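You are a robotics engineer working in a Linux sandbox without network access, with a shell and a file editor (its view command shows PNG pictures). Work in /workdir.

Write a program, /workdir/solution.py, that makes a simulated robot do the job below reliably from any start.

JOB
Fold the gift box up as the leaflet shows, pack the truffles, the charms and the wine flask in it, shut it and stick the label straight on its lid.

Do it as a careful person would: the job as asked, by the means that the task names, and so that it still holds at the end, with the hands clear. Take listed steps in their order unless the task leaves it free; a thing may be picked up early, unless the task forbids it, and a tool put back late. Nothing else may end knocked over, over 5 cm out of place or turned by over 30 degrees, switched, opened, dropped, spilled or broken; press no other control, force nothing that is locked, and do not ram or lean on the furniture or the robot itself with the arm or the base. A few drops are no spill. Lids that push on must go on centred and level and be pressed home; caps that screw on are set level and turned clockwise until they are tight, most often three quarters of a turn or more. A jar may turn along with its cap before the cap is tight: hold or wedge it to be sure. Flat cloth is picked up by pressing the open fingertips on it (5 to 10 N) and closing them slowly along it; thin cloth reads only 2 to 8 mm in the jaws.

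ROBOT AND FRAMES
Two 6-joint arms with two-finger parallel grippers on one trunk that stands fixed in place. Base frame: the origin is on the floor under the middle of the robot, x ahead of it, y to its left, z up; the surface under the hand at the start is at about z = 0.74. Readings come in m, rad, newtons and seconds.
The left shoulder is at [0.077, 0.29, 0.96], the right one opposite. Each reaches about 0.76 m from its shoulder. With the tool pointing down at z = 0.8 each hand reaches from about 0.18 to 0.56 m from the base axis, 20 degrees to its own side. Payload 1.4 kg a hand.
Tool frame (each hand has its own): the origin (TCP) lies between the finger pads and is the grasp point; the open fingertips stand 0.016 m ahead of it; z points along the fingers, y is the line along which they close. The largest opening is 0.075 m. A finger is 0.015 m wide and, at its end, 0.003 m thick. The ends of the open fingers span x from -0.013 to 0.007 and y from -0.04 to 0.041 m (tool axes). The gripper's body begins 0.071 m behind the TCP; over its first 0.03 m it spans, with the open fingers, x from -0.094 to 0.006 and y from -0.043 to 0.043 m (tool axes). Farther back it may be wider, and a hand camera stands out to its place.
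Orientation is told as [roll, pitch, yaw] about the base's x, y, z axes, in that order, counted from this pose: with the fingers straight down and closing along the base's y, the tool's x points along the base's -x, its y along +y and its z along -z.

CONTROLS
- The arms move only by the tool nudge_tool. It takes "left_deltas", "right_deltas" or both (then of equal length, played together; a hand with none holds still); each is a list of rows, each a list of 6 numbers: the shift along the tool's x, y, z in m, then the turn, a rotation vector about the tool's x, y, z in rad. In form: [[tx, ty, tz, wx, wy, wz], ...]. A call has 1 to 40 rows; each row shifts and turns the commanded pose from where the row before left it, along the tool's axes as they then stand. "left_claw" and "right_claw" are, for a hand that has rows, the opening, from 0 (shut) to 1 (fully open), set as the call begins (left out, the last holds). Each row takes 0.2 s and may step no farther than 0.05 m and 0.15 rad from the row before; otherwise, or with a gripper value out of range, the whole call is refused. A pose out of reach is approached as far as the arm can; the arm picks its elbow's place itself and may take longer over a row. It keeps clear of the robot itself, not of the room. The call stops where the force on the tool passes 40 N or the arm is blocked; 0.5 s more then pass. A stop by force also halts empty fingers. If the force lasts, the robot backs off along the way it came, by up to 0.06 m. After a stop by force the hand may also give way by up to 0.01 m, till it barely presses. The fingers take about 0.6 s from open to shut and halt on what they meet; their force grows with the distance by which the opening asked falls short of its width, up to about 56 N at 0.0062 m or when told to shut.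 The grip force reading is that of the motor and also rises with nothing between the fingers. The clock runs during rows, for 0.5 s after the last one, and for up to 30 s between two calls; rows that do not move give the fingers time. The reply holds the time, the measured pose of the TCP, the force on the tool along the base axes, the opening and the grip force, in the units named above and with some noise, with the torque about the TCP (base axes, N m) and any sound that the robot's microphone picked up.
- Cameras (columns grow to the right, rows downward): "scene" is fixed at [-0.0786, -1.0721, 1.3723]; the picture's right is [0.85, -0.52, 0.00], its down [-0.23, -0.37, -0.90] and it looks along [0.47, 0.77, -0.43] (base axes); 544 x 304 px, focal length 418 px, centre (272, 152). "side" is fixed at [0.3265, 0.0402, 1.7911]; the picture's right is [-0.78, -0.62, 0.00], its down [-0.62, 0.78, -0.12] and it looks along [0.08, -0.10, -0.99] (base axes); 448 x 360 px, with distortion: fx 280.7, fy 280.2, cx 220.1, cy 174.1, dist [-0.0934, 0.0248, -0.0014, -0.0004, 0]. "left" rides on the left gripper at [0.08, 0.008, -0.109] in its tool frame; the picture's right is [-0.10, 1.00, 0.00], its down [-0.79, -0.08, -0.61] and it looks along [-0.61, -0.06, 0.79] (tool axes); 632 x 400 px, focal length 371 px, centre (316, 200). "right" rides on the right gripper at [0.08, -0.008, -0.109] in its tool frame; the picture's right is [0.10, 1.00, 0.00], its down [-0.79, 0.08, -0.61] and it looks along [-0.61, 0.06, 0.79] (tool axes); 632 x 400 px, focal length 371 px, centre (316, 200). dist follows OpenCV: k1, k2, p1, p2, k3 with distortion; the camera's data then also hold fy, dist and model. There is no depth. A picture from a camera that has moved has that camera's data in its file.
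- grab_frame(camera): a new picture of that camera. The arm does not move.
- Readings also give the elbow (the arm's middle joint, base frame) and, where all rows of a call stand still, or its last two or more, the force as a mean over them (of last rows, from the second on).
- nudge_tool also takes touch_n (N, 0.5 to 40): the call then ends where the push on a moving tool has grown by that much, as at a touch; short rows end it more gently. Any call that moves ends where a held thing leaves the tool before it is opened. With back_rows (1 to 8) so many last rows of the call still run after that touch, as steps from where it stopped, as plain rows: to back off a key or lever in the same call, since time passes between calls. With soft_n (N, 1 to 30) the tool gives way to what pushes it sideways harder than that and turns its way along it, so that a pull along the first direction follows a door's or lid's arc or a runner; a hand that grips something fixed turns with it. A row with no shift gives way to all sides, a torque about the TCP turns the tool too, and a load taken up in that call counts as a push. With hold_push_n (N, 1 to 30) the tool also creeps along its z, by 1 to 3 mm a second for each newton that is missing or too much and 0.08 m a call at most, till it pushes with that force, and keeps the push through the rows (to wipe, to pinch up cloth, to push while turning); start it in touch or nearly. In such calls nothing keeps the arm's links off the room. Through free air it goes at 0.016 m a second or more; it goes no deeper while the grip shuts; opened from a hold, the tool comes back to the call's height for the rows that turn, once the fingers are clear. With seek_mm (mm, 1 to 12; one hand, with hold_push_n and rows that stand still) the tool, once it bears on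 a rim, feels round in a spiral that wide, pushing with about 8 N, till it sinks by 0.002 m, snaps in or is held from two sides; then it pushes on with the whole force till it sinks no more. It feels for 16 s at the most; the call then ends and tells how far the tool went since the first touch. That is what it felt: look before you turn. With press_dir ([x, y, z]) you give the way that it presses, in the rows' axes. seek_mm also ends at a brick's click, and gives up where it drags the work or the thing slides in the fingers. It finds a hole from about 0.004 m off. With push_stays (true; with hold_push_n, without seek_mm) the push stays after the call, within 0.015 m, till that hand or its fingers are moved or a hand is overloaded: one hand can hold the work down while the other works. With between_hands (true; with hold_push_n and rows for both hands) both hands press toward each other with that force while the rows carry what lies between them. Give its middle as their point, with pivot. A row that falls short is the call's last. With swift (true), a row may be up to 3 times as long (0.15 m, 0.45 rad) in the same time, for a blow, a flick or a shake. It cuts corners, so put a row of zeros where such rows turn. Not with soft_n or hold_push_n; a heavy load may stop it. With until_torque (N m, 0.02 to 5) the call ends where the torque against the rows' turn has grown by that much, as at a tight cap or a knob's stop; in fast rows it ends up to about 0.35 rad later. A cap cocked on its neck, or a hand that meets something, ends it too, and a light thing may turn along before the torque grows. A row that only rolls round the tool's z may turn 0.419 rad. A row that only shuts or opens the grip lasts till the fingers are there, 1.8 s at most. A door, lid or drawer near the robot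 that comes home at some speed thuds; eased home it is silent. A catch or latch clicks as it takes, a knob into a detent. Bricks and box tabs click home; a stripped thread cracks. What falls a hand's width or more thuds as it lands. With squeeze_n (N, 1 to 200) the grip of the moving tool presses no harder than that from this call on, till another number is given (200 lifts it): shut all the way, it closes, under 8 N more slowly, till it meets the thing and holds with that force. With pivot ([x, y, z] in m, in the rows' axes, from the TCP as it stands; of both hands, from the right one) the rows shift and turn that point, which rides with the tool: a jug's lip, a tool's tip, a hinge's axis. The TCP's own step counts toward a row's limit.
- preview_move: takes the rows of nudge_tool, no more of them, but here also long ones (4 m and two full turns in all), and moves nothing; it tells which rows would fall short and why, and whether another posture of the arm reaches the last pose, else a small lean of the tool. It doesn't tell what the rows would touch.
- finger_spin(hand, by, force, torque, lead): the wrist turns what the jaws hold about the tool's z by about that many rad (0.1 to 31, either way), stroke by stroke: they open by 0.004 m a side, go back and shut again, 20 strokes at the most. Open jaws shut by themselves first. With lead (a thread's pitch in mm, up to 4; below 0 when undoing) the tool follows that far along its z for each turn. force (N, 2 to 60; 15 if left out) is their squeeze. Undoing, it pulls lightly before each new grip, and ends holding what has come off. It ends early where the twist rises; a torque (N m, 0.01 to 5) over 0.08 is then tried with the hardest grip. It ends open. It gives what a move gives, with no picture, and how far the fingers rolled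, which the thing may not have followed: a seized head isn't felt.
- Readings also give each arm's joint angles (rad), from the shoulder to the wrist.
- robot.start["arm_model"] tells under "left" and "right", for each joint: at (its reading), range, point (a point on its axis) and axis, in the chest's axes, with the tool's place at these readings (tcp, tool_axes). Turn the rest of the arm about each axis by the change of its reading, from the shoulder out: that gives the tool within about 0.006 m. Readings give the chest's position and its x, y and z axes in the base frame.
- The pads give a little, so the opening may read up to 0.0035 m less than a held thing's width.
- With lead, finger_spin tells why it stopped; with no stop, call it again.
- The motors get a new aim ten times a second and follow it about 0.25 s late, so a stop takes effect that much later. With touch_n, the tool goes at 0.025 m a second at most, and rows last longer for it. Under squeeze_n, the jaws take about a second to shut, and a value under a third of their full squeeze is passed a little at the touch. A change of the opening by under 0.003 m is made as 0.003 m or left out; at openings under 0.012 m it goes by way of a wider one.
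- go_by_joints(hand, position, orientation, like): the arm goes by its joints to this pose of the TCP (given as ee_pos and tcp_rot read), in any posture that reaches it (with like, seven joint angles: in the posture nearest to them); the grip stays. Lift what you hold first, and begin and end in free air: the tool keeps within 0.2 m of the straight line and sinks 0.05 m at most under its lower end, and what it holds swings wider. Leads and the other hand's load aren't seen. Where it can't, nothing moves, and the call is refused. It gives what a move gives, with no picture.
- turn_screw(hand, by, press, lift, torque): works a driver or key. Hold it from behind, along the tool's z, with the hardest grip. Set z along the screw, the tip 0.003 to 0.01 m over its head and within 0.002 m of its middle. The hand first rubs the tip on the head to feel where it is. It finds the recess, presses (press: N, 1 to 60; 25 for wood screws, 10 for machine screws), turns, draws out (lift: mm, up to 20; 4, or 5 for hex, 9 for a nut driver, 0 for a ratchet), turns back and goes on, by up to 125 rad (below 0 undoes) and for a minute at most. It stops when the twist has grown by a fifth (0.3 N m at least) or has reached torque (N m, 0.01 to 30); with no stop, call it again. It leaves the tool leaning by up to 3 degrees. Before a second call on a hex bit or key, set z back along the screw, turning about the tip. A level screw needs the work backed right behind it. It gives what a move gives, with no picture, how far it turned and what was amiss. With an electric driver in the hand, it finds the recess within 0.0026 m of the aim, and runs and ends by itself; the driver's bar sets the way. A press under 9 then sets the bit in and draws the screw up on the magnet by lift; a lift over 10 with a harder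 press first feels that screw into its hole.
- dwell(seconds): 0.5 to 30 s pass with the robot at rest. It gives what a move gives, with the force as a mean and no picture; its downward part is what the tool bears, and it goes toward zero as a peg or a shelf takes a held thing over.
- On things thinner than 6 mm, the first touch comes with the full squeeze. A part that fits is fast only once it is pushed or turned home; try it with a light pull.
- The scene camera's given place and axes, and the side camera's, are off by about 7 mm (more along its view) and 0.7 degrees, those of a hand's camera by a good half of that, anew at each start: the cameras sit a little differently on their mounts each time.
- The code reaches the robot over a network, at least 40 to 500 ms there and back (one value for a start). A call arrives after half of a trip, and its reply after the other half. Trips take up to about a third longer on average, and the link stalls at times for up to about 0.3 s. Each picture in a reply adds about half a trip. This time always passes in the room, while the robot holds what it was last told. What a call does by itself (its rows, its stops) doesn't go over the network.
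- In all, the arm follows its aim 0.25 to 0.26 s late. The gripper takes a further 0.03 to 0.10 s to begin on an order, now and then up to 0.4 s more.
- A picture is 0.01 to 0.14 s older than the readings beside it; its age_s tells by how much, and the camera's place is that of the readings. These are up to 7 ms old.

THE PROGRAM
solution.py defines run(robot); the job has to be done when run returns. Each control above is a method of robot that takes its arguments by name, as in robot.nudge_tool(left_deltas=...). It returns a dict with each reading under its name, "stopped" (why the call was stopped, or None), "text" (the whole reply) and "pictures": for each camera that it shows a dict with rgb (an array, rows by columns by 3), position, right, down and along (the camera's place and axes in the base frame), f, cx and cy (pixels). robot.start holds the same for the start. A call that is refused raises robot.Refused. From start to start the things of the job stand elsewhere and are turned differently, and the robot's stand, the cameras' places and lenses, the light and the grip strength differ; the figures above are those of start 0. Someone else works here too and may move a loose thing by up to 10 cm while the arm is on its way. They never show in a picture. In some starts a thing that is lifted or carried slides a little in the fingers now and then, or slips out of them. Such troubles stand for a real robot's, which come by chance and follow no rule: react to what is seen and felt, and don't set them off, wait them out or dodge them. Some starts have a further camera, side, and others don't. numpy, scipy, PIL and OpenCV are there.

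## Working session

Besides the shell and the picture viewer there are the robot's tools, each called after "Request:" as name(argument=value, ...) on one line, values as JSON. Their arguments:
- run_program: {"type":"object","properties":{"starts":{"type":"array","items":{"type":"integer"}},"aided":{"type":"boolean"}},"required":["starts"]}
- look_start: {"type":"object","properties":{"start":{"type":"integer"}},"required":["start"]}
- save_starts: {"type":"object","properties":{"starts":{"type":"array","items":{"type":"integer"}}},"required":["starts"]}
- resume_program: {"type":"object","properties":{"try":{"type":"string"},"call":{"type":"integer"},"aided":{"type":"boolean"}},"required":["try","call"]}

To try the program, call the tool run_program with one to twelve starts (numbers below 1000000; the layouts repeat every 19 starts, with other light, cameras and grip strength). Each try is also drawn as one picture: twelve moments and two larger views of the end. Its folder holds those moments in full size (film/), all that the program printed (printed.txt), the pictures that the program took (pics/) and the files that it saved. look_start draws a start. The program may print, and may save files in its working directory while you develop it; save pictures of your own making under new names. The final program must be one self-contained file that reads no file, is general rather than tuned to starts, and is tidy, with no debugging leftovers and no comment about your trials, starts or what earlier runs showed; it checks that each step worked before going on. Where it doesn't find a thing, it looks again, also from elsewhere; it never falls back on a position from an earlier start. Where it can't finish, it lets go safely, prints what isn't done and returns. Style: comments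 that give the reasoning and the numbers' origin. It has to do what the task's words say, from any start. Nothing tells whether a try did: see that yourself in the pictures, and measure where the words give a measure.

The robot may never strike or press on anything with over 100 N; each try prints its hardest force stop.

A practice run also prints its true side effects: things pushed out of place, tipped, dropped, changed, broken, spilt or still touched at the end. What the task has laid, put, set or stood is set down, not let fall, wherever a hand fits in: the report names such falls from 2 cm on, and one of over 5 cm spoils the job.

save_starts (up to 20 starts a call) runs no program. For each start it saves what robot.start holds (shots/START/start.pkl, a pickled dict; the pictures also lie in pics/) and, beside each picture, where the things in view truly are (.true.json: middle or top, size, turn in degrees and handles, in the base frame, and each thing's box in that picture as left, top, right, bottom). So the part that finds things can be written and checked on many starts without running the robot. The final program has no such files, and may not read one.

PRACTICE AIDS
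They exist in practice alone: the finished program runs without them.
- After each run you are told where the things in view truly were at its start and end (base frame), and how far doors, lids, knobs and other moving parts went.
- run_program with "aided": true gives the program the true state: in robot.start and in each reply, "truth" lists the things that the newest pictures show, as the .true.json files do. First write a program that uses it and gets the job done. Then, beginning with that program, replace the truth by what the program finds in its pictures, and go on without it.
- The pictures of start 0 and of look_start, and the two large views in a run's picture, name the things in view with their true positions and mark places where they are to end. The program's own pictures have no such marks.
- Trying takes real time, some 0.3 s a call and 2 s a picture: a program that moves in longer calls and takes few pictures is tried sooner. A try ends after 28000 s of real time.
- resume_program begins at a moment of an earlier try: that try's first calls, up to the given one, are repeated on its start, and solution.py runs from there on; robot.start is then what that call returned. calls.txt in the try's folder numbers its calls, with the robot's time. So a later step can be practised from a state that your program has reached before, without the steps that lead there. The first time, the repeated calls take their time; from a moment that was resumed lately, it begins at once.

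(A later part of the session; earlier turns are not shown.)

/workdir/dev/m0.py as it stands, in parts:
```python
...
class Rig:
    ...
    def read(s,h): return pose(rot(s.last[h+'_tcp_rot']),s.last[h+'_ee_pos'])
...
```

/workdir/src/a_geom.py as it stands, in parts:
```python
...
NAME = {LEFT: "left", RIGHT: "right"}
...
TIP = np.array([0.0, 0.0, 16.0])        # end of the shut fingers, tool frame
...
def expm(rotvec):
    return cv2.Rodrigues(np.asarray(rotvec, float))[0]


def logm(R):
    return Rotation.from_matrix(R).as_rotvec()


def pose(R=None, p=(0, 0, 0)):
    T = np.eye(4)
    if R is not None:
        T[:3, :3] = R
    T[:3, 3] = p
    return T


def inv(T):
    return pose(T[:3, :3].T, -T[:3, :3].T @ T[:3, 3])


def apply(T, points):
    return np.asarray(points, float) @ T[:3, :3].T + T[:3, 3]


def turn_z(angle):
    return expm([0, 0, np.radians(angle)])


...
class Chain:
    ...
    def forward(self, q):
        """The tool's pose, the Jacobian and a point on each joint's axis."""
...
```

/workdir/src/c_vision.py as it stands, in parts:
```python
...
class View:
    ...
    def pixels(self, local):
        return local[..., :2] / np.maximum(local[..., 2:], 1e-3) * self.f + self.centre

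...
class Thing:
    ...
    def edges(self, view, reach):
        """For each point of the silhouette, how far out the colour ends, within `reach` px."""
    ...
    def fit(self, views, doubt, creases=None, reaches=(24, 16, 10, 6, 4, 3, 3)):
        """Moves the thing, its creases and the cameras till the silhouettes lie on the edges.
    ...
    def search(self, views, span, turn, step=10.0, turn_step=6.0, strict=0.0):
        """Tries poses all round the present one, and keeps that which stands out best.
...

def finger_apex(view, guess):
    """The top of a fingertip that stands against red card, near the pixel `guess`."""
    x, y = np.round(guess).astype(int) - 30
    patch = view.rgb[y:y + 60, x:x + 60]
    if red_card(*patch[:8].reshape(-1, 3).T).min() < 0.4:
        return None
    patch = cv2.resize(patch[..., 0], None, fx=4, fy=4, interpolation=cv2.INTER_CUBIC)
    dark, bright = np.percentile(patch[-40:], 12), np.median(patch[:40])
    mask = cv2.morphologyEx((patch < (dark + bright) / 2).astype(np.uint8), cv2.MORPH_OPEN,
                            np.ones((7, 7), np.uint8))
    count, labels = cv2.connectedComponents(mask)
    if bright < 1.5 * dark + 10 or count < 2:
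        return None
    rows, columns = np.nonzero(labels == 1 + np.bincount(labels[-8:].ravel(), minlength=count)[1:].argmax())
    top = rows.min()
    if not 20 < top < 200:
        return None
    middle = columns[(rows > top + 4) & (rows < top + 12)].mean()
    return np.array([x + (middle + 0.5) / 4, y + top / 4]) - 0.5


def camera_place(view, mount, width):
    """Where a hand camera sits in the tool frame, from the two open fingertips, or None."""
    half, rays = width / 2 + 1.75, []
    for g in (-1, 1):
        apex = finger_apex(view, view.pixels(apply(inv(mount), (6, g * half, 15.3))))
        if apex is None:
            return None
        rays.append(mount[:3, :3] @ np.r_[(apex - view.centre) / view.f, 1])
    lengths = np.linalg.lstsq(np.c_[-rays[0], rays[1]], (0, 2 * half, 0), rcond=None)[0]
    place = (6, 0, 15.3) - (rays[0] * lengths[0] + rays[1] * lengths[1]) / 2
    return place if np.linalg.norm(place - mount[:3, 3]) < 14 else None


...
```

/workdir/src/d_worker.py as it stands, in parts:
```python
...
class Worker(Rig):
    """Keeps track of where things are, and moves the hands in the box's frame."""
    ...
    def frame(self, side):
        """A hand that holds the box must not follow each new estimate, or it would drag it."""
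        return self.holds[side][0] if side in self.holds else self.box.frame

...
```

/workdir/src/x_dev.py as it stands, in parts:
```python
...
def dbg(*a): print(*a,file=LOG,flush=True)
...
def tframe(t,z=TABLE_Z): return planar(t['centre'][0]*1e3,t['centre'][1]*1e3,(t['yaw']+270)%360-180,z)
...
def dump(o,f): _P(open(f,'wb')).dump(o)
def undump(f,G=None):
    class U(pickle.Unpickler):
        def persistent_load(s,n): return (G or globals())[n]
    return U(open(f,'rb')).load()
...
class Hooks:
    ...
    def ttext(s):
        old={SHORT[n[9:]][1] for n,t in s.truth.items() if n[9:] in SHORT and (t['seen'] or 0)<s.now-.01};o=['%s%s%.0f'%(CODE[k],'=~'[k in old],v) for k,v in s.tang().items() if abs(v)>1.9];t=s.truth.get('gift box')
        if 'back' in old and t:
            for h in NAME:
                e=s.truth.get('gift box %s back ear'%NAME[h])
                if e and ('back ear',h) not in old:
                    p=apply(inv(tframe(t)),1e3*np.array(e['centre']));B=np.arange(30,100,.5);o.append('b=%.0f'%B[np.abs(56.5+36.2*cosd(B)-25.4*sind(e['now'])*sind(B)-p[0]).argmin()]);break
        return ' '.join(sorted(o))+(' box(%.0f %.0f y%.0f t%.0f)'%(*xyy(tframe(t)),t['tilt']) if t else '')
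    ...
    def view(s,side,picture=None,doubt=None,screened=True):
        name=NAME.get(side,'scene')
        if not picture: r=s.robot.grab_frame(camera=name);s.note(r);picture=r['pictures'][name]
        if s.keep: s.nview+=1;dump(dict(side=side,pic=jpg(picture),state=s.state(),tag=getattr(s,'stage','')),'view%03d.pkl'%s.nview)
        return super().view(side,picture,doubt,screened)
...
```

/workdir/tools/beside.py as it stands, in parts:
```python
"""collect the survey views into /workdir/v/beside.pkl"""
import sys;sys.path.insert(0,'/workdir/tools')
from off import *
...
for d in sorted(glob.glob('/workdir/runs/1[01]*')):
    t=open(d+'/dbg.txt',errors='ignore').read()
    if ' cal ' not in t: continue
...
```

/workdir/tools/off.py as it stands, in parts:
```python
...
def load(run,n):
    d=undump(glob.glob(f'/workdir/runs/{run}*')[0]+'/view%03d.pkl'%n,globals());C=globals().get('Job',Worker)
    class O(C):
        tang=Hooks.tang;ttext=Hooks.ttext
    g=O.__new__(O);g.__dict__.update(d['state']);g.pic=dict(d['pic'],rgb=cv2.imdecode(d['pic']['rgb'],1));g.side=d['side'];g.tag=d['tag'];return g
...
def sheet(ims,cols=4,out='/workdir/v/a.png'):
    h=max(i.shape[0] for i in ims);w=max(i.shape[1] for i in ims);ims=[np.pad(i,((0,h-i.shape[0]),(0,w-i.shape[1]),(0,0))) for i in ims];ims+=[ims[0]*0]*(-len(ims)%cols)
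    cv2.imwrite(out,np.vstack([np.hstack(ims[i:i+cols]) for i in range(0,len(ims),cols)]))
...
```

```bash
cd /workdir && cat > tools/sights.py <<'E'
"""re-fit the calibration views of runs -> v/sights_K.pkl"""
import sys;sys.path.insert(0,'/workdir/tools')
from off import *
out={}
runs=[os.path.basename(d) for d in sorted(glob.glob('/workdir/runs/1[012]*')) if ' cal ' in open(d+'/dbg.txt',errors='ignore').read()]
for run in runs[int(sys.argv[1])::2]:
    G=[load(run,n) for n in range(4,18)]
    end=next(g for g in G if g.tray.frame[0,3]) if any(g.tray.frame[0,3] for g in G) else None
    if end is None: print(run,'repeat');continue
    S=[]
    for n,g in enumerate(G,4):
        if g.side is None or g.tray.frame[0,3]: continue
        s=g.side;A=g.arm[s];res=[]
        for late in (0,1):      # as in the run, and from the final calibration
            if late: A.offsets=end.arm[s].offsets;g.box.frame=end.box.frame
            v=Worker.view(g,s,g.pic,(30,10));b=copy.copy(g.box);place=camera_place(v,A.mount,A.width)
            for span in (70,40,40):
                b.search([v],span,12);q=b.fit([v],(.01,.01),reaches=(45,35,25,16,10,6,4,3,3))
                if q>.8: break
            res.append(dict(q=q,cam=inv(b.frame)@v.T,cov=b.covariance[3:,3:],npts=len(b.edges(v,3)[4])))
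        S.append(dict(n=n,s=s,qq=A.q,read=A.read,place=place,res=res))
    out[run]=dict(S=S,mount={s:end.arm[s].mount for s in NAME},chain={s:end.arm[s].chain for s in NAME},true=tframe(G[0].truth['gift box']),guess=G[1].box.frame,off={s:end.arm[s].offsets for s in NAME})
dump(out,'/workdir/v/sights_%s.pkl'%sys.argv[1])
E
export OMP_NUM_THREADS=1 OPENBLAS_NUM_THREADS=1; time (python3 tools/sights.py 0 & python3 tools/sights.py 1; wait)
cat > /tmp/a.py <<'E'
import sys;sys.path.insert(0,'/workdir/tools')
from off import *
D={**undump('v/sights_0.pkl',globals()),**undump('v/sights_1.pkl',globals())}
for run in sorted(D):
    o=[]
    for x in D[run]['S']:
        a,b=x['res'];d=np.linalg.norm((a['cam']-b['cam'])[:3,3])
        if a['q']<.9 or d>3 or a['npts']<150: o.append('v%d q%.2f/%.2f n%d d%.0f'%(x['n'],a['q'],b['q'],a['npts'],d))
    if o: print(run[9:],o)
E
python3 /tmp/a.py
```

```text
57 ['v9 q0.93/0.93 n86 d0', 'v14 q1.00/1.00 n77 d0']
60 ['v9 q0.97/0.97 n146 d0', 'v14 q1.00/1.00 n67 d0']
61 ['v9 q1.00/1.00 n126 d0', 'v14 q0.95/0.95 n113 d0']
66 ['v9 q1.00/1.00 n117 d0', 'v14 q0.90/0.90 n72 d0']
68 ['v9 q0.95/0.95 n127 d0', 'v14 q0.99/0.99 n131 d0']
74 ['v9 q0.96/0.96 n70 d1', 'v14 q0.95/0.95 n109 d0']
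66 ['v9 q0.99/0.99 n115 d0', 'v14 q0.93/0.93 n70 d0']
78 ['v9 q0.96/0.96 n117 d0', 'v14 q1.00/1.00 n133 d0']
80 ['v9 q0.99/0.99 n84 d0', 'v14 q0.95/0.95 n127 d0']
81 ['v9 q0.94/0.94 n101 d0', 'v14 q1.00/1.00 n97 d0']
82 ['v9 q0.96/0.96 n117 d0', 'v14 q0.94/0.94 n126 d0']
93 ['v9 q0.94/0.94 n88 d0', 'v14 q0.95/0.95 n105 d0']
102 ['v9 q1.00/1.00 n113 d0', 'v14 q0.95/0.95 n114 d0']
103 ['v9 q0.99/0.99 n98 d0', 'v14 q0.94/0.94 n123 d0']
105 ['v9 q0.96/0.96 n127 d0', 'v10 q0.87/0.87 n219 d0', 'v14 q0.94/0.94 n95 d0']
106 ['v9 q0.96/0.96 n137 d0', 'v12 q0.89/0.89 n255 d0', 'v14 q0.99/0.99 n79 d0']
107 ['v5 q0.81/0.81 n220 d0', 'v14 q0.95/0.95 n94 d0']
96 ['v9 q0.95/0.95 n116 d0', 'v14 q1.00/1.00 n107 d0']
115 ['v9 q0.96/0.96 n131 d0', 'v14 q1.00/1.00 n81 d0']
124 ['v9 q0.96/0.96 n112 d0', 'v10 q0.89/0.89 n218 d0', 'v14 q0.95/0.95 n97 d0']
125 ['v9 q0.95/0.95 n125 d0', 'v14 q0.99/0.99 n114 d0']
127 ['v9 q0.96/0.96 n99 d0', 'v14 q1.00/1.00 n72 d0']
128 ['v9 q0.95/0.95 n102 d0', 'v14 q0.93/0.93 n82 d0']
129 ['v9 q0.95/0.95 n114 d0', 'v14 q1.00/1.00 n106 d0']
130 ['v9 q0.94/0.94 n69 d0', 'v14 q0.94/0.94 n94 d0']
132 ['v14 q1.00/1.00 n101 d0']
133 ['v9 q0.93/0.93 n91 d0', 'v14 q0.99/1.00 n71 d0']
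135 ['v9 q0.95/0.95 n95 d0', 'v14 q1.00/1.00 n108 d0']
137 ['v9 q1.00/1.00 n100 d0', 'v14 q0.94/0.94 n94 d0']
140 ['v9 q0.93/0.93 n99 d0', 'v14 q0.96/0.96 n109 d0']
142 ['v9 q0.97/0.97 n145 d0', 'v14 q0.95/0.95 n110 d0']
146 ['v9 q0.92/0.92 n76 d0', 'v14 q0.98/0.98 n81 d0']
147 ['v9 q0.95/0.95 n83 d0', 'v14 q0.93/0.93 n83 d0']
150 ['v9 q0.89/0.89 n65 d0', 'v14 q0.97/0.97 n68 d0']
152 ['v9 q0.95/0.95 n93 d0', 'v14 q0.97/0.97 n67 d0']
155 ['v9 q0.95/0.95 n120 d0', 'v14 q1.00/1.00 n82 d0']
156 ['v9 q1.00/1.00 n103 d0', 'v14 q0.94/0.94 n124 d0']
157 ['v9 q0.94/0.94 n89 d0', 'v11 q0.99/0.99 n149 d0', 'v14 q0.99/0.99 n73 d0']
158 ['v9 q0.91/0.91 n80 d0', 'v14 q0.94/0.94 n97 d0']
159 ['v9 q0.94/0.94 n79 d0', 'v14 q0.96/0.96 n114 d0']
160 ['v9 q1.00/1.00 n93 d0', 'v14 q0.94/0.94 n94 d0']
166 ['v9 q0.98/0.98 n93 d0', 'v14 q0.89/0.89 n65 d0']
real	1m20.361s
user	2m30.182s
sys	0m7.656s
```

```bash
cd /workdir && cat > tools/calib.py <<'E'
import sys;sys.path.insert(0,'/workdir/tools')
from off import *
D={**undump('v/sights_0.pkl',globals()),**undump('v/sights_1.pkl',globals())}
def lay(run): return int(run.split('start')[1])%19
def model(d,s,q,read,off):
    c=d['chain'][s];return c.forward(q+off)[0]@inv(c.forward(q)[0])@read
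def resid(d,offs,blank,raw=False):
    R=[]
    for x in d['S']:
        s=x['s'];r=x['res'][0];seen=blank@r['cam']@inv(d['mount'][s]);T=model(d,s,x['qq'],x['read'],offs[s])
        e=np.r_[apply(T,TIP)-apply(seen,TIP),np.degrees(logm(T[:3,:3]@seen[:3,:3].T))]
        R.append(e if raw else np.linalg.inv(np.linalg.cholesky(r['cov']+np.diag([1.5]*3+[.5]*3)**2))@e)
    return np.array(R)
def solve(d,bp=(15,15,1.),prior=(2,2,2.5,3,2,4),extra=None,**k):
    un=lambda x:({1:np.radians(x[:6]),-1:np.radians(x[6:12])},pose(None,(*x[12:14],0))@d['true']@pose(turn_z(x[14])))
    P=np.array([*prior,*prior,*bp])
    x=least_squares(lambda x:np.r_[resid(d,*un(x)).ravel(),x/P,extra(d,un(x)[0]) if extra else []],np.zeros(15),**k).x
    return x,*un(x)
E
cat > /tmp/a.py <<'E'
import sys;sys.path.insert(0,'/workdir/tools')
from calib import *
for run in ('118_start140','121_start159'):
    d=D[run];x,o,b=solve(d);print(run,x,[d['mount'][s][:3,3] for s in NAME]);print(resid(d,o,b,True)[:5]);print([x['place'] for x in d['S']][:5])
    print('qq',np.degrees([x['qq'] for x in d['S']][:5]))
seen=set()
for run in sorted(D,key=lay):
    if lay(run) in seen: continue
    seen.add(lay(run));d=D[run];x,o,b=solve(d,(.5,.5,.4),(6,)*6);r=resid(d,o,b,True)
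    e=[(d['chain'][s].forward(d['chain'][s].at+o[s])[0]-d['chain'][s].forward(d['chain'][s].at)[0])[:3,3] for s in NAME]
    print('%2d'%lay(run),x[:6],x[6:12],'rms%.1f'%r[:,:3].std(),*[v.round().astype(int) for v in e])
E
python3 /tmp/a.py | tr -s ' '
```

```text
118_start140 [-1.1 0.6 -0.4 1.4 -2.5 0.1 0.2 -0.3 0.5 0.4 0.6 -0.1 -3.1 -1.1 0.2] [array([ 83.8, 8.0, -112.0]), array([ 79.9, -11.4, -109.5])]
[[ 0.2 1.1 1.1 -0.2 -0.1 -0.3]
 [-0.3 -0.9 1.2 0.2 0.6 -0.1]
 [-0.7 1.2 -2.2 0.1 0.2 0.0]
 [ 0.1 0.5 -0.6 -0.3 0.0 -0.1]
 [ 0.7 -2.0 1.1 -0.5 -0.0 0.2]]
[array([ 83.8, 8.0, -112.2]), array([ 83.5, 7.9, -112.0]), None, array([ 83.8, 8.1, -112.0]), array([ 83.7, 8.0, -112.0])]
qq [[ 46.0 15.4 101.5 52.7 100.3 -0.1]
 [ 19.2 18.8 106.1 44.6 68.8 20.8]
 [ 8.5 21.2 114.3 36.3 53.4 -34.0]
 [ 23.7 23.4 104.9 39.8 69.7 -64.1]
 [ 42.5 35.7 83.9 54.8 95.8 -47.9]]
121_start159 [ -0.9 0.7 2.3 -1.4 -2.5 1.3 2.2 -0.4 0.8 0.1 0.8 1.1 -13.9 9.9 1.5] [array([ 80.1, 7.2, -109.5]), array([ 78.0, -8.8, -108.0])]
[[-1.8 -1.7 2.3 -0.5 -0.0 -0.6]
 [-1.1 -5.4 4.2 0.1 1.1 -0.4]
 [-2.0 4.0 -4.0 0.1 1.0 -0.7]
 [ 5.1 5.2 -2.0 -0.2 0.6 -0.5]
 [ 5.2 -2.7 4.6 -0.5 0.0 -0.1]]
[None, None, None, None, None]
qq [[ 45.7 11.0 106.9 51.5 100.6 -0.4]
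 [ 17.3 14.5 108.1 47.8 68.4 18.2]
 [ 5.5 18.9 114.5 40.9 52.8 -38.4]
 [ 21.6 21.4 104.7 42.8 69.0 -67.1]
 [ 41.3 32.8 86.3 55.4 95.4 -49.5]]
 0 [ 0.9 0.5 -0.4 -0.1 2.7 0.8] [ 0.3 0.1 -0.3 0.1 0.9 2.2] rms1.1 [ 3 1 -2] [1 1 0]
 1 [ 1.4 0.1 0.1 -0.7 2.6 -0.1] [-0.2 1.0 -0.8 1.1 0.7 -0.5] rms1.3 [ 2 -1 -2] [ 1 -4 -2]
 2 [-0.0 -0.2 0.3 -0.5 -0.9 -1.0] [ 1.7 0.4 -0.7 -1.1 2.3 -2.8] rms1.1 [ 0 -2 -1] [ 8 -4 1]
 3 [ 1.0 0.4 -0.6 -0.2 2.2 1.0] [ 0.1 1.2 -1.1 0.9 0.2 -2.5] rms1.2 [ 3 -1 -1] [ 1 -1 -2]
 4 [-0.2 0.8 -0.8 0.7 0.6 4.3] [-0.2 0.2 -0.2 0.6 -0.6 0.6] rms1.3 [ 3 -2 -1] [-2 1 0]
 5 [-0.1 -0.2 0.6 -1.0 -1.0 -1.8] [-0.5 0.6 -0.6 0.8 -0.5 4.9] rms1.2 [ 0 -1 -1] [1 2 0]
 6 [ 2.3 -3.2 2.9 -3.1 3.3 -0.9] [ 0.3 -0.2 0.1 -1.1 -0.6 -2.9] rms1.8 [-1 1 -1] [0 3 0]
 7 [-1.2 1.1 -1.1 1.5 -2.2 0.1] [ 0.2 0.3 -0.3 0.6 0.8 0.7] rms1.3 [-1 -1 0] [-1 -1 1]
 8 [-0.8 0.6 -0.5 0.5 -1.3 -2.3] [ 0.2 -3.2 3.7 -4.8 -1.9 1.6] rms1.5 [0 2 0] [0 9 2]
 9 [ 0.1 1.6 -1.9 1.7 1.4 -2.7] [-0.2 -2.0 2.4 -2.6 -0.2 5.3] rms1.5 [3 4 0] [1 4 0]
10 [ 1.1 0.1 -0.1 -1.1 1.0 -0.1] [-2.3 2.8 -2.1 3.6 -1.7 1.3] rms2.7 [ 3 -4 -1] [ 2 -8 -4]
11 [ 0.2 1.9 -2.2 2.9 1.3 -1.7] [ 1.1 -1.1 1.2 -2.2 0.7 -1.3] rms1.5 [-3 2 3] [ 5 0 -1]
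12 [-1.0 2.1 -2.5 3.1 -1.0 -2.5] [-0.9 1.2 -1.0 1.4 -0.9 2.3] rms1.4 [0 5 1] [ 0 -1 -1]
13 [-1.4 3.5 -4.1 5.4 -1.4 -9.1] [-0.2 1.2 -1.4 2.0 1.3 5.9] rms2.3 [-3 11 2] [-4 1 2]
14 [ 0.5 1.7 -1.7 2.1 3.0 0.1] [ 1.6 -4.9 5.4 -7.5 0.1 1.1] rms3.3 [0 7 1] [ 9 5 -4]
15 [-0.1 0.6 -0.2 1.1 1.8 8.2] [ 0.1 -0.4 0.4 -0.8 -0.3 -0.1] rms1.7 [ 0 1 -3] [0 2 0]
16 [ 0.6 1.6 -1.4 1.3 1.2 -3.7] [-0.5 1.2 -1.3 1.5 -0.6 -2.5] rms1.7 [0 4 0] [ 1 -4 -1]
17 [ 0.2 1.0 -1.0 1.1 1.9 1.3] [ 1.0 -1.2 1.2 -1.8 1.3 -1.6] rms1.4 [ 2 3 -2] [ 1 0 -1]
18 [-0.9 2.1 -2.1 3.4 0.3 0.7] [ 1.2 0.6 -0.7 -0.1 1.4 -2.7] rms1.6 [-3 6 0] [ 0 2 -1]
```

```bash
cd /workdir && cat > /tmp/a.py <<'E'
import sys;sys.path.insert(0,'/workdir/tools')
from calib import *
print([(r[9:],[sum(x['place'] is not None for x in D[r]['S'] if x['s']==s) for s in NAME]) for r in D if min(sum(x['place'] is not None for x in D[r]['S'] if x['s']==s) for s in NAME)<3])
for run in ('121_start166','118_start146','116_start124'):
    d=D[run];print(run)
    for x in d['S']:
        s=x['s'];seen=d['true']@x['res'][0]['cam']@inv(d['mount'][s]);T=x['read']
        w=np.degrees(logm(seen[:3,:3]@T[:3,:3].T))
        print('LR'[s<0],(T[:3,3]-(0,0,740)).round().astype(int),'dp',(seen-T)[:3,3],'w',w,'wt',T[:3,:3].T@w)
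E
python3 /tmp/a.py | tr -s ' '
```

```text
[('57', [1, 4]), ('66', [2, 1]), ('80', [3, 2]), ('82', [1, 3]), ('107', [2, 4]), ('133', [0, 4]), ('142', [2, 2]), ('152', [1, 4]), ('158', [0, 3]), ('66', [2, 1]), ('74', [1, 1]), ('81', [2, 4]), ('93', [1, 0]), ('106', [4, 2]), ('132', [2, 4]), ('150', [1, 1]), ('159', [0, 3])]
121_start166
L [276 78 177] dp [6.5 5.0 0.1] w [ 4.3 -0.5 -1.4] wt [-3.0 2.4 2.4]
L [318 106 160] dp [ 0.8 4.2 -7.5] w [ 3.5 0.2 -1.3] wt [-3.5 0.7 1.1]
L [336 168 116] dp [ 0.8 -0.4 -4.5] w [ 3.2 0.8 -1.0] wt [-1.4 3.1 0.2]
L [369 119 121] dp [ 2.5 3.7 -4.1] w [ 3.7 0.3 -1.1] wt [0.7 3.7 0.9]
L [354 50 123] dp [ 0.3 6.2 -4.1] w [ 3.5 -1.1 -1.0] wt [-1.2 3.4 1.4]
R [275 -83 172] dp [-10.7 19.0 0.7] w [ 5.7 -4.3 -0.7] wt [-0.7 -6.8 2.1]
R [ 311 -147 153] dp [-1.7 6.1 1.9] w [ 1.5 -6.3 -1.3] wt [-1.6 -6.2 -1.5]
R [ 315 -201 105] dp [-1.7 0.8 0.8] w [ 0.3 -6.4 -0.8] wt [ 3.4 -4.3 -3.5]
R [ 352 -163 110] dp [-1.8 8.1 4.9] w [ 2.2 -5.9 -0.9] wt [ 5.7 -2.5 -1.6]
R [ 349 -103 124] dp [-9.3 16.8 -1.8] w [ 4.2 -5.4 -1.1] wt [ 5.3 -4.2 1.6]
118_start146
L [285 38 176] dp [ 8.0 14.4 -4.6] w [ 4.7 3.6 -8.0] wt [0.8 4.3 9.0]
L [334 64 160] dp [ 1.5 8.6 -4.6] w [ 1.0 0.8 -7.4] wt [-1.0 3.9 6.3]
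L [342 128 113] dp [ 5.6 3.9 -3.7] w [-0.5 -0.8 -6.4] wt [2.9 2.1 5.4]
L [374 81 120] dp [ 8.1 5.8 -4.1] w [ 1.4 1.3 -7.4] wt [4.3 1.4 6.2]
L [358 11 129] dp [11.3 10.5 -3.6] w [ 3.4 4.5 -8.2] wt [4.6 2.7 8.4]
R [ 284 -126 176] dp [ 0.8 -3.5 -0.9] w [-0.5 0.7 -6.0] wt [0.9 1.9 5.6]
R [ 331 -163 150] dp [ 0.9 -1.3 -1.6] w [-1.1 3.7 -5.7] wt [1.2 1.0 6.7]
R [ 350 -220 110] dp [-2.6 1.0 1.2] w [-0.6 5.9 -4.8] wt [-0.4 1.5 7.5]
R [ 381 -168 118] dp [-3.2 -5.6 -2.3] w [-1.4 4.6 -5.6] wt [-1.8 1.4 7.0]
R [371 -99 123] dp [-4.0 -9.3 -2.5] w [-1.2 0.7 -6.7] wt [-0.7 1.8 6.5]
116_start124
L [251 26 174] dp [-3.5 -6.3 -1.5] w [-0.6 -1.6 0.3] wt [-0.8 -1.4 -0.4]
L [274 68 154] dp [-1.8 -4.3 1.0] w [ 0.6 -1.6 0.9] wt [-0.5 -1.8 -0.1]
L [288 123 109] dp [-2.4 -2.4 1.4] w [ 0.4 -1.9 0.5] wt [-1.5 -1.0 0.9]
L [321 80 112] dp [-1.1 -3.9 2.1] w [ 0.1 -1.6 0.7] wt [-1.8 0.1 0.1]
L [311 18 123] dp [-2.1 -5.9 -1.1] w [-0.4 -1.4 0.4] wt [-1.4 -0.3 -0.4]
R [ 248 -134 178] dp [ 2.1 -12.6 -5.5] w [-2.2 4.1 -1.9] wt [-1.1 4.7 1.3]
R [ 284 -161 163] dp [ 2.0 -3.3 -1.2] w [ 0.3 5.3 -1.8] wt [-0.4 4.0 3.9]
R [ 310 -229 112] dp [2.8 2.7 1.7] w [ 1.6 5.2 -1.9] wt [-3.2 0.7 4.8]
R [ 346 -173 126] dp [ 1.8 -7.2 -6.8] w [ 0.2 5.7 -1.3] wt [-4.6 -0.5 3.6]
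R [327 -99 135] dp [ 7.1 -17.0 -7.6] w [-1.6 5.2 -1.0] wt [-5.3 1.3 1.0]
```

```bash
cd /workdir && cat > /tmp/a.py <<'E'
import sys;sys.path.insert(0,'/workdir/tools')
from calib import *
def fit(d,kind):
    n={'none':0,'base':3,'tool':3,'shrink':1,'gain':6,'mount':3,'rot':3}[kind]
    def R(x,raw=False):
        blank=pose(None,(*x[:2],0))@d['true']@pose(turn_z(x[2]));out=[]
        for z in d['S']:
            s=z['s'];p=x[3:].reshape(2,-1)[int(s<0)];off=np.radians(p[:6]);e=p[6:];r=z['res'][0];c=d['chain'][s]
            if kind=='gain': off=off+np.radians(e)*(z['qq']-c.at)
            T=model(d,s,z['qq'],z['read'],off);M=d['mount'][s]
            if kind=='base': T=pose(None,e)@T
            if kind=='tool': T=T@pose(None,e)
            if kind=='rot': T=T@pose(expm(np.radians(e)))
            if kind=='shrink': T[:3,3]+=e[0]/10*(z['read']-T)[:3,3]
            seen=blank@r['cam']@inv(M)
            v=np.r_[apply(T,TIP)-apply(seen,TIP),np.degrees(logm(T[:3,:3]@seen[:3,:3].T))]
            out.append(v if raw else np.linalg.inv(np.linalg.cholesky(r['cov']+np.diag([1.5]*3+[.5]*3)**2))@v)
        return np.array(out)
    P=np.r_[.5,.5,.4,([6]*6+[20]*n)*2]
    x=least_squares(lambda x:np.r_[R(x).ravel(),x/P],np.zeros(len(P))).x;r=R(x,True)
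    return x,r
for run in ('121_start166','118_start146','116_start124','121_start160','118_start142'):
    for kind in ('none','base','tool','rot','shrink','gain'):
        x,r=fit(D[run],kind);p=x[3:].reshape(2,-1)
        print(run[9:],kind,'L %.1f %.2f R %.1f %.2f'%(r[:5,:3].std(),r[:5,3:].std(),r[5:,:3].std(),r[5:,3:].std()),p[int(run[9:]!='146')])
E
python3 /tmp/a.py | tr -s ' '
```

```text
166 none L 1.8 0.32 R 4.1 0.18 [ 1.3 -4.9 5.7 -7.8 -0.4 1.8]
166 base L 1.9 0.31 R 1.1 0.18 [ 0.1 -0.8 0.2 -6.2 -0.2 1.1 -25.0 -2.0 -1.2]
166 tool L 1.2 0.27 R 2.0 0.24 [ 1.7 -3.0 6.9 -10.9 -0.1 2.3 -0.8 2.5 -15.1]
166 rot L 1.7 0.30 R 4.0 0.23 [ 1.1 -4.4 5.2 -7.3 -0.2 4.0 0.1 -0.5 -2.6]
166 shrink L 1.8 0.28 R 4.0 0.18 [ 1.5 -4.7 5.4 -7.7 -0.3 1.7 1.5]
166 gain L 1.0 0.30 R 1.6 0.45 [-0.2 -5.7 6.5 -8.7 -0.3 2.2 2.2 1.9 -1.5 -1.9 -1.1 0.2]
146 none L 2.3 0.30 R 1.5 0.27 [-1.3 3.4 -4.0 5.2 -1.5 -9.1]
146 base L 1.0 0.26 R 1.2 0.26 [-0.6 0.9 -0.2 3.8 -1.7 -8.6 15.3 -2.6 0.9]
146 tool L 1.6 0.32 R 0.9 0.29 [-1.6 2.6 -4.3 6.4 -1.6 -9.4 -0.3 0.0 7.1]
146 rot L 2.3 0.30 R 1.6 0.23 [-1.3 3.3 -3.9 5.1 -1.4 -8.5 0.2 0.1 0.6]
146 shrink L 2.2 0.31 R 1.5 0.27 [-1.5 3.4 -4.0 5.2 -1.5 -9.3 1.3]
146 gain L 1.3 0.34 R 0.8 0.24 [-1.1 4.0 -3.8 4.2 -1.3 -9.4 -0.7 -2.2 -1.5 -1.5 1.3 0.1]
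124 none L 1.1 0.24 R 3.3 0.35 [-2.4 3.0 -2.2 3.8 -1.7 1.0]
124 base L 0.9 0.18 R 1.4 0.34 [-0.9 -0.0 0.2 4.4 -1.8 1.2 19.4 -0.8 -4.6]
124 tool L 1.0 0.24 R 1.7 0.35 [-3.0 2.0 -4.1 6.8 -1.6 0.0 -0.6 0.8 13.3]
124 rot L 0.9 0.22 R 3.4 0.38 [-2.5 3.1 -2.3 4.0 -2.0 1.4 0.5 0.0 -0.5]
124 shrink L 1.1 0.24 R 3.3 0.36 [-2.2 3.0 -2.3 3.8 -1.6 1.2 -1.4]
124 gain L 0.9 0.20 R 2.2 0.56 [-2.3 2.5 -0.7 3.5 -1.3 0.6 -1.3 -3.3 -3.0 -0.5 1.0 -0.3]
160 none L 1.0 0.30 R 1.9 0.27 [ 0.2 -3.2 3.7 -4.8 -1.9 1.6]
160 base L 0.7 0.27 R 1.2 0.26 [ -0.4 -1.2 1.2 -4.3 -1.8 1.2 -11.8 -0.7 0.8]
160 tool L 0.8 0.29 R 1.2 0.29 [ 0.3 -2.6 4.8 -6.6 -1.8 1.8 -2.1 1.0 -7.8]
160 rot L 1.0 0.22 R 1.9 0.27 [ 0.2 -2.8 3.2 -4.3 -1.6 3.0 -0.1 -0.5 -1.5]
160 shrink L 0.9 0.32 R 1.9 0.28 [ 0.4 -3.2 3.6 -4.8 -1.9 1.7 1.2]
160 gain L 0.8 0.32 R 1.1 0.25 [ 0.5 -3.4 4.3 -5.2 -1.9 1.6 1.1 1.3 -0.7 -0.8 -0.6 -0.1]
142 none L 1.2 0.25 R 1.9 0.13 [-0.3 -2.3 2.2 -2.2 0.1 4.8]
142 base L 0.7 0.22 R 0.7 0.14 [ -0.5 -1.2 -0.8 -0.3 0.1 4.9 -10.0 0.9 -6.5]
142 tool L 1.1 0.24 R 0.7 0.17 [ 0.0 -1.6 3.4 -4.2 0.1 5.2 -0.6 1.0 -8.8]
142 rot L 1.0 0.24 R 1.8 0.12 [-0.4 -2.1 2.1 -2.1 -0.0 6.1 0.1 0.1 -1.5]
142 shrink L 1.1 0.23 R 1.8 0.13 [-0.3 -2.1 2.1 -2.2 0.1 4.6 -1.8]
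142 gain L 0.9 0.23 R 0.7 0.27 [ 0.1 -2.6 2.9 -3.4 0.1 5.2 1.2 0.3 -1.1 -3.4 -0.4 0.1]
```

```bash
cd /workdir && cat >> tools/calib.py <<'E'
def fit2(d,bp,jp,tp,mp=None,raw=False,nominal=False):
    """offsets + shift such that the error at the start posture is x; mount error"""
    def un(x):
        o={}
        for s,p in zip(NAME,x[3:].reshape(2,-1)):
            c=d['chain'][s];off=np.radians(p[:6]);M=d['mount'][s].copy();M[:3,3]+=p[9:12]
            o[s]=off,p[6:9]-(c.forward(c.at+off)[0]-c.forward(c.at)[0])[:3,3],M
        return o,pose(None,(*x[:2],0))@d['true']@pose(turn_z(x[2]))
    def R(x,raw=False):
        o,blank=un(x);out=[]
        for z in d['S']:
            s=z['s'];off,base,M=o[s];r=z['res'][0];T=pose(None,base)@model(d,s,z['qq'],z['read'],off);seen=blank@r['cam']@inv(M)
            v=np.r_[apply(T,TIP)-apply(seen,TIP),np.degrees(logm(T[:3,:3]@seen[:3,:3].T))]
            out.append(v if raw else np.linalg.inv(np.linalg.cholesky(r['cov']+np.diag([SG[0]]*3+[SG[1]]*3)**2))@v)
        return np.array(out)
    P=np.r_[bp,np.r_[jp,tp,[mp or .01]*3],np.r_[jp,tp,[mp or .01]*3]]
    x=least_squares(lambda x:np.r_[R(x).ravel(),x/P],np.zeros(len(P))).x
    return x,R(x,True),un(x)
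SG=[1.5,.5]
E
cat > /tmp/a.py <<'E'
import sys;sys.path.insert(0,'/workdir/tools')
from calib import *
seen=set();A=[]
for run in sorted(D,key=lay)[::-1]:
    d=D[run]
    if lay(run) in seen or min(sum(x['place'] is not None for x in d['S'] if x['s']==s) for s in NAME)<1: continue
    seen.add(lay(run));x,r,_=fit2(d,(.5,.5,.4),(1.5,1.5,1.5,5,5,6),(20,20,20));p=x[3:].reshape(2,-1);A+=list(p[:,:9])
    print('%2d'%lay(run),p[0,:9],p[1,:9],'%.1f %.2f'%(r[:,:3].std(),r[:,3:].std()))
print(np.mean(A,0),np.std(A,0))
o=[]
for run in sorted(D):
    c={}
    for x in D[run]['S']:
        g=load(run,x['n']);s=g.side;A=g.arm[s];v=Worker.view(g,s,g.pic)
        for k in (-1,1): c[s,k]=c.get((s,k),0)+(finger_apex(v,v.pixels(apply(inv(A.mount),(6,k*(A.width/2+1.75),15.3)))) is not None)
    if min(c.values())<2: o.append((run[9:],list(c.values())))
print(o)
E
python3 /tmp/a.py | tr -s ' '
```

```text
18 [-0.7 0.8 0.4 2.2 0.2 0.8 -1.7 2.5 -1.0] [ 0.3 -0.2 -0.6 0.9 1.3 -3.4 2.2 1.1 0.1] 1.2 0.26
17 [-0.1 1.2 -0.3 0.9 1.2 1.5 2.6 2.0 -1.8] [-0.2 -0.6 -0.2 -0.3 1.3 -2.3 0.6 2.3 0.7] 1.2 0.27
16 [-0.3 0.2 -0.2 1.7 1.1 -4.5 -2.8 -6.3 0.5] [-0.2 0.5 0.3 0.7 -0.6 -2.3 2.9 -3.5 -0.6] 1.2 0.26
15 [-0.1 0.9 -0.0 0.7 1.9 8.2 0.7 0.5 -2.3] [-0.3 -0.8 0.1 0.1 -0.2 -0.6 1.3 0.9 1.1] 1.8 0.38
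14 [ 0.0 0.6 -0.1 2.0 2.8 -1.9 -0.9 3.1 0.8] [-0.1 -0.7 -0.1 -6.0 -0.2 1.0 -1.6 -8.4 -1.1] 1.6 0.26
13 [-0.4 0.6 0.1 3.7 -1.7 -8.4 1.7 4.8 1.1] [-0.3 0.2 0.1 1.8 0.9 5.8 3.3 -2.1 -0.3] 1.1 0.26
12 [-0.2 0.9 -0.5 2.0 -0.9 -1.6 2.7 3.2 0.1] [-0.3 -0.2 -0.7 2.5 -0.9 2.7 -0.2 -2.4 0.7] 1.0 0.26
11 [ 0.4 0.1 0.3 2.2 0.8 -1.6 2.7 -8.2 -0.2] [-0.3 0.0 -0.2 -1.9 -0.0 -2.3 -2.0 6.7 0.3] 1.0 0.26
10 [-0.6 0.9 -0.3 -1.8 0.9 -0.3 -1.9 -0.7 -0.3] [-0.6 -0.1 0.3 4.4 -1.8 1.4 3.2 -9.4 -0.9] 1.2 0.28
 9 [-0.3 1.5 -0.6 1.0 1.3 -3.4 2.3 3.0 0.4] [-0.4 -0.8 -0.1 -1.4 -0.2 5.2 -2.2 5.1 0.6] 0.9 0.17
 8 [-0.6 0.2 0.5 0.2 -1.5 -2.5 0.8 -0.4 -1.0] [-0.4 -0.5 -0.5 -3.2 -1.5 1.2 -4.5 9.8 2.2] 0.9 0.19
 7 [-1.1 0.6 -0.0 1.1 -2.6 -0.1 -0.1 -0.9 0.1] [-0.3 -0.2 0.3 0.5 0.6 -0.4 -4.0 1.8 0.2] 1.0 0.21
 6 [ 0.4 0.0 -0.4 -2.7 3.2 -2.4 -5.3 -1.8 4.4] [-0.6 0.2 -0.5 -0.6 -0.6 -4.0 0.5 4.0 0.9] 1.1 0.27
 5 [-0.3 0.3 0.2 -1.1 -0.9 -2.1 -0.4 -1.5 -0.5] [-0.8 -0.5 -0.4 1.5 -0.7 4.4 -0.5 0.9 0.2] 1.0 0.24
 4 [-0.1 1.3 -0.5 0.1 0.7 3.9 3.5 -2.4 -0.5] [-0.6 -0.9 0.3 1.7 -0.5 -0.6 -1.4 -1.4 1.4] 0.9 0.26
 3 [ 0.3 0.4 -0.2 -0.4 2.1 0.9 0.9 -0.0 -0.9] [ 0.2 0.0 -0.5 1.8 0.6 -3.3 2.2 -2.6 -0.2] 1.1 0.26
 2 [-1.0 -0.7 0.2 0.4 -1.0 -2.0 -4.3 -3.5 -0.2] [ 0.3 0.9 -0.5 -1.9 2.9 -5.0 2.8 7.2 -0.8] 1.4 0.33
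 1 [-0.0 -0.3 0.7 -0.8 2.7 -0.8 -0.6 -0.5 -1.0] [-0.3 0.2 0.6 0.5 0.6 -0.9 4.3 -3.4 -1.5] 1.1 0.24
 0 [-0.1 0.3 -0.2 -0.3 2.3 0.1 0.6 -0.1 -1.9] [-0.1 0.1 -0.3 0.5 0.6 2.0 1.1 1.4 0.6] 1.9 0.33
[-0.3 0.2 -0.1 0.3 0.4 -0.5 0.2 0.0 -0.0] [0.4 0.6 0.4 1.9 1.4 3.2 2.4 4.1 1.2]
[('74', [1, 4, 5, 1]), ('93', [1, 4, 5, 0]), ('133', [1, 4, 4, 4]), ('150', [1, 5, 5, 1]), ('158', [1, 4, 5, 3])]
```

```bash
cd /workdir && cat > /tmp/a.py <<'E'
import sys,inspect;sys.path.insert(0,'/workdir/tools')
from calib import *
src=open('src/c_vision.py').read();src=src[src.index('def finger_apex'):src.index('def camera_place')].replace('finger_apex','fa2').replace('< 0.4','< -1');exec(src)
E=[];bad=[]
for run in sorted(D):
    c={};w={}
    for x in D[run]['S']:
        g=load(run,x['n']);s=g.side;A=g.arm[s];v=Worker.view(g,s,g.pic);M=D[run]['mount'][s]
        for k in (-1,1):
            gs=v.pixels(apply(inv(A.mount),(6,k*(A.width/2+1.75),15.3)));a=finger_apex(v,gs);b=fa2(v,gs)
            if a is not None: c.setdefault((s,k),[]).append(a)
            elif b is not None: w.setdefault((s,k),[]).append(b)
    for key in c:
        m=np.median(c[key],0)
        if np.abs(np.array(c[key])-m).max()>1.2: bad.append((run[9:],key,(np.array(c[key])-m).round(1).tolist()))
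        if key in w: E+=list(np.array(w[key])-m)
E=np.array(E);print(len(E),np.percentile(E,[2,10,25,50,75,90,98],axis=0).T);print(bad[:8],len(bad))
E
python3 /tmp/a.py | tr -s ' '
```

```text
160 [[-28.9 -11.5 -0.2 0.0 0.3 6.3 26.2]
 [-22.1 -10.5 -1.2 -0.1 0.0 0.2 0.5]]
[('61', (-1, -1), [[-0.0, 0.0], [-0.1, 0.0], [0.0, 0.0], [17.2, -18.5], [12.9, -4.2]]), ('66', (-1, 1), [[0.0, 0.0], [-0.5, 0.0], [27.8, -5.2]]), ('66', (-1, 1), [[0.0, 0.2], [-0.7, 0.0], [27.9, -5.8]]), ('82', (1, -1), [[5.8, 0.5], [-5.8, -0.5]]), ('105', (1, -1), [[-0.2, 0.0], [0.2, 0.0], [-3.6, 0.0], [0.0, 0.0], [0.0, 0.0]]), ('128', (-1, 1), [[0.7, 0.0], [-0.2, 0.0], [25.4, -5.8], [-0.1, 0.0], [0.0, 0.0]]), ('137', (-1, -1), [[-0.1, 0.0], [-0.1, 0.2], [2.1, 0.0], [0.0, 0.0], [0.0, 0.0]]), ('137', (-1, 1), [[0.2, 0.2], [-0.5, 0.0], [26.3, -18.2], [-0.4, 0.0], [0.0, -0.2]])] 13
```

```bash
cd /workdir && cat > /tmp/a.py <<'E'
import sys,inspect;sys.path.insert(0,'/workdir/tools')
from calib import *
src=open('src/c_vision.py').read();src=src[src.index('def finger_apex'):src.index('def camera_place')].replace('finger_apex','fa2').replace('< 0.4','< -1');exec(src)
E={};ims=[]
for run in sorted(D):
    for s in NAME:
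        G=[load(run,x['n']) for x in D[run]['S'] if x['s']==s];V=[Worker.view(g,s,g.pic) for g in G];A=G[0].arm[s]
        for k in (-1,1):
            gs=V[0].pixels(apply(inv(A.mount),(6,k*(A.width/2+1.75),15.3)));c=[a for a in (finger_apex(v,gs) for v in V) if a is not None]
            for pc in (50,75):
                v=copy.copy(V[0]);v.rgb=np.percentile([u.rgb for u in V],pc,axis=0).astype('f4');b=fa2(v,gs)
                e=None if b is None else b-np.median(c,0) if c else np.array([np.nan]*2)
                if e is None or not np.abs(e).max()<.8:
                    E.setdefault(pc,[]).append((run[9:],s,k,len(c),None if e is None else e.round(1).tolist()))
                    if pc==75:
                        x,y=np.round(gs).astype(int)-30;im=cv2.resize(v.rgb[y:y+60,x:x+60,::-1].astype('u1'),None,fx=3,fy=3)
                        if b is not None: cv2.circle(im,tuple(((b-(x,y)+.5)*3).astype(int)),2,(0,255,0))
                        ims.append(im)
print(E);sheet(ims,6)
E
python3 /tmp/a.py | tr -s ' '
```

```text
{50: [('61', -1, 1, 5, [0.2, 1.0]), ('82', 1, -1, 2, [5.8, 0.2]), ('93', -1, 1, 0, [nan, nan])], 75: [('82', 1, -1, 2, [5.8, 0.5]), ('93', -1, 1, 0, [nan, nan]), ('146', 1, -1, 5, [-0.9, -0.2])]}
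```

View /workdir/v/a.png

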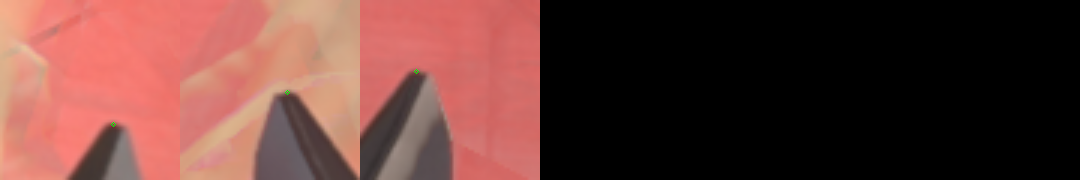

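```bash
cd /workdir && grep -n "offsets\|\.shift\|chain\." src/[c-w]_*.py | grep -v "^src/d_worker.py:\(2[0-4][0-9]\)" | cut -c1-170
```

```text
src/c_vision.py:65:    joints = arm.chain.forward(arm.q + arm.offsets)[2]
src/d_worker.py:68:            toward = apply(inv(frame), self.arm[side].chain.points[0]) - way.p
src/d_worker.py:84:            arm.shift[2] += height - low - FLEX * push + (push < 4)
src/d_worker.py:100:            T = pose(None, -arm.shift) @ arm.true()
src/d_worker.py:124:        view.T, view.pivot = pose(None, self.arm[side].shift) @ view.T, view.pivot + self.arm[side].shift
src/d_worker.py:185:            if enough and self.solve_offsets(guess, sights) < 5:
src/f_pack.py:387:        self.arm[RIGHT].correct(shift_at_box - self.arm[RIGHT].shift)
src/f_pack.py:393:        self.lay_label(*self.attempt("taking the label", None, self.fetch_label, self.arm[RIGHT].shift))
```

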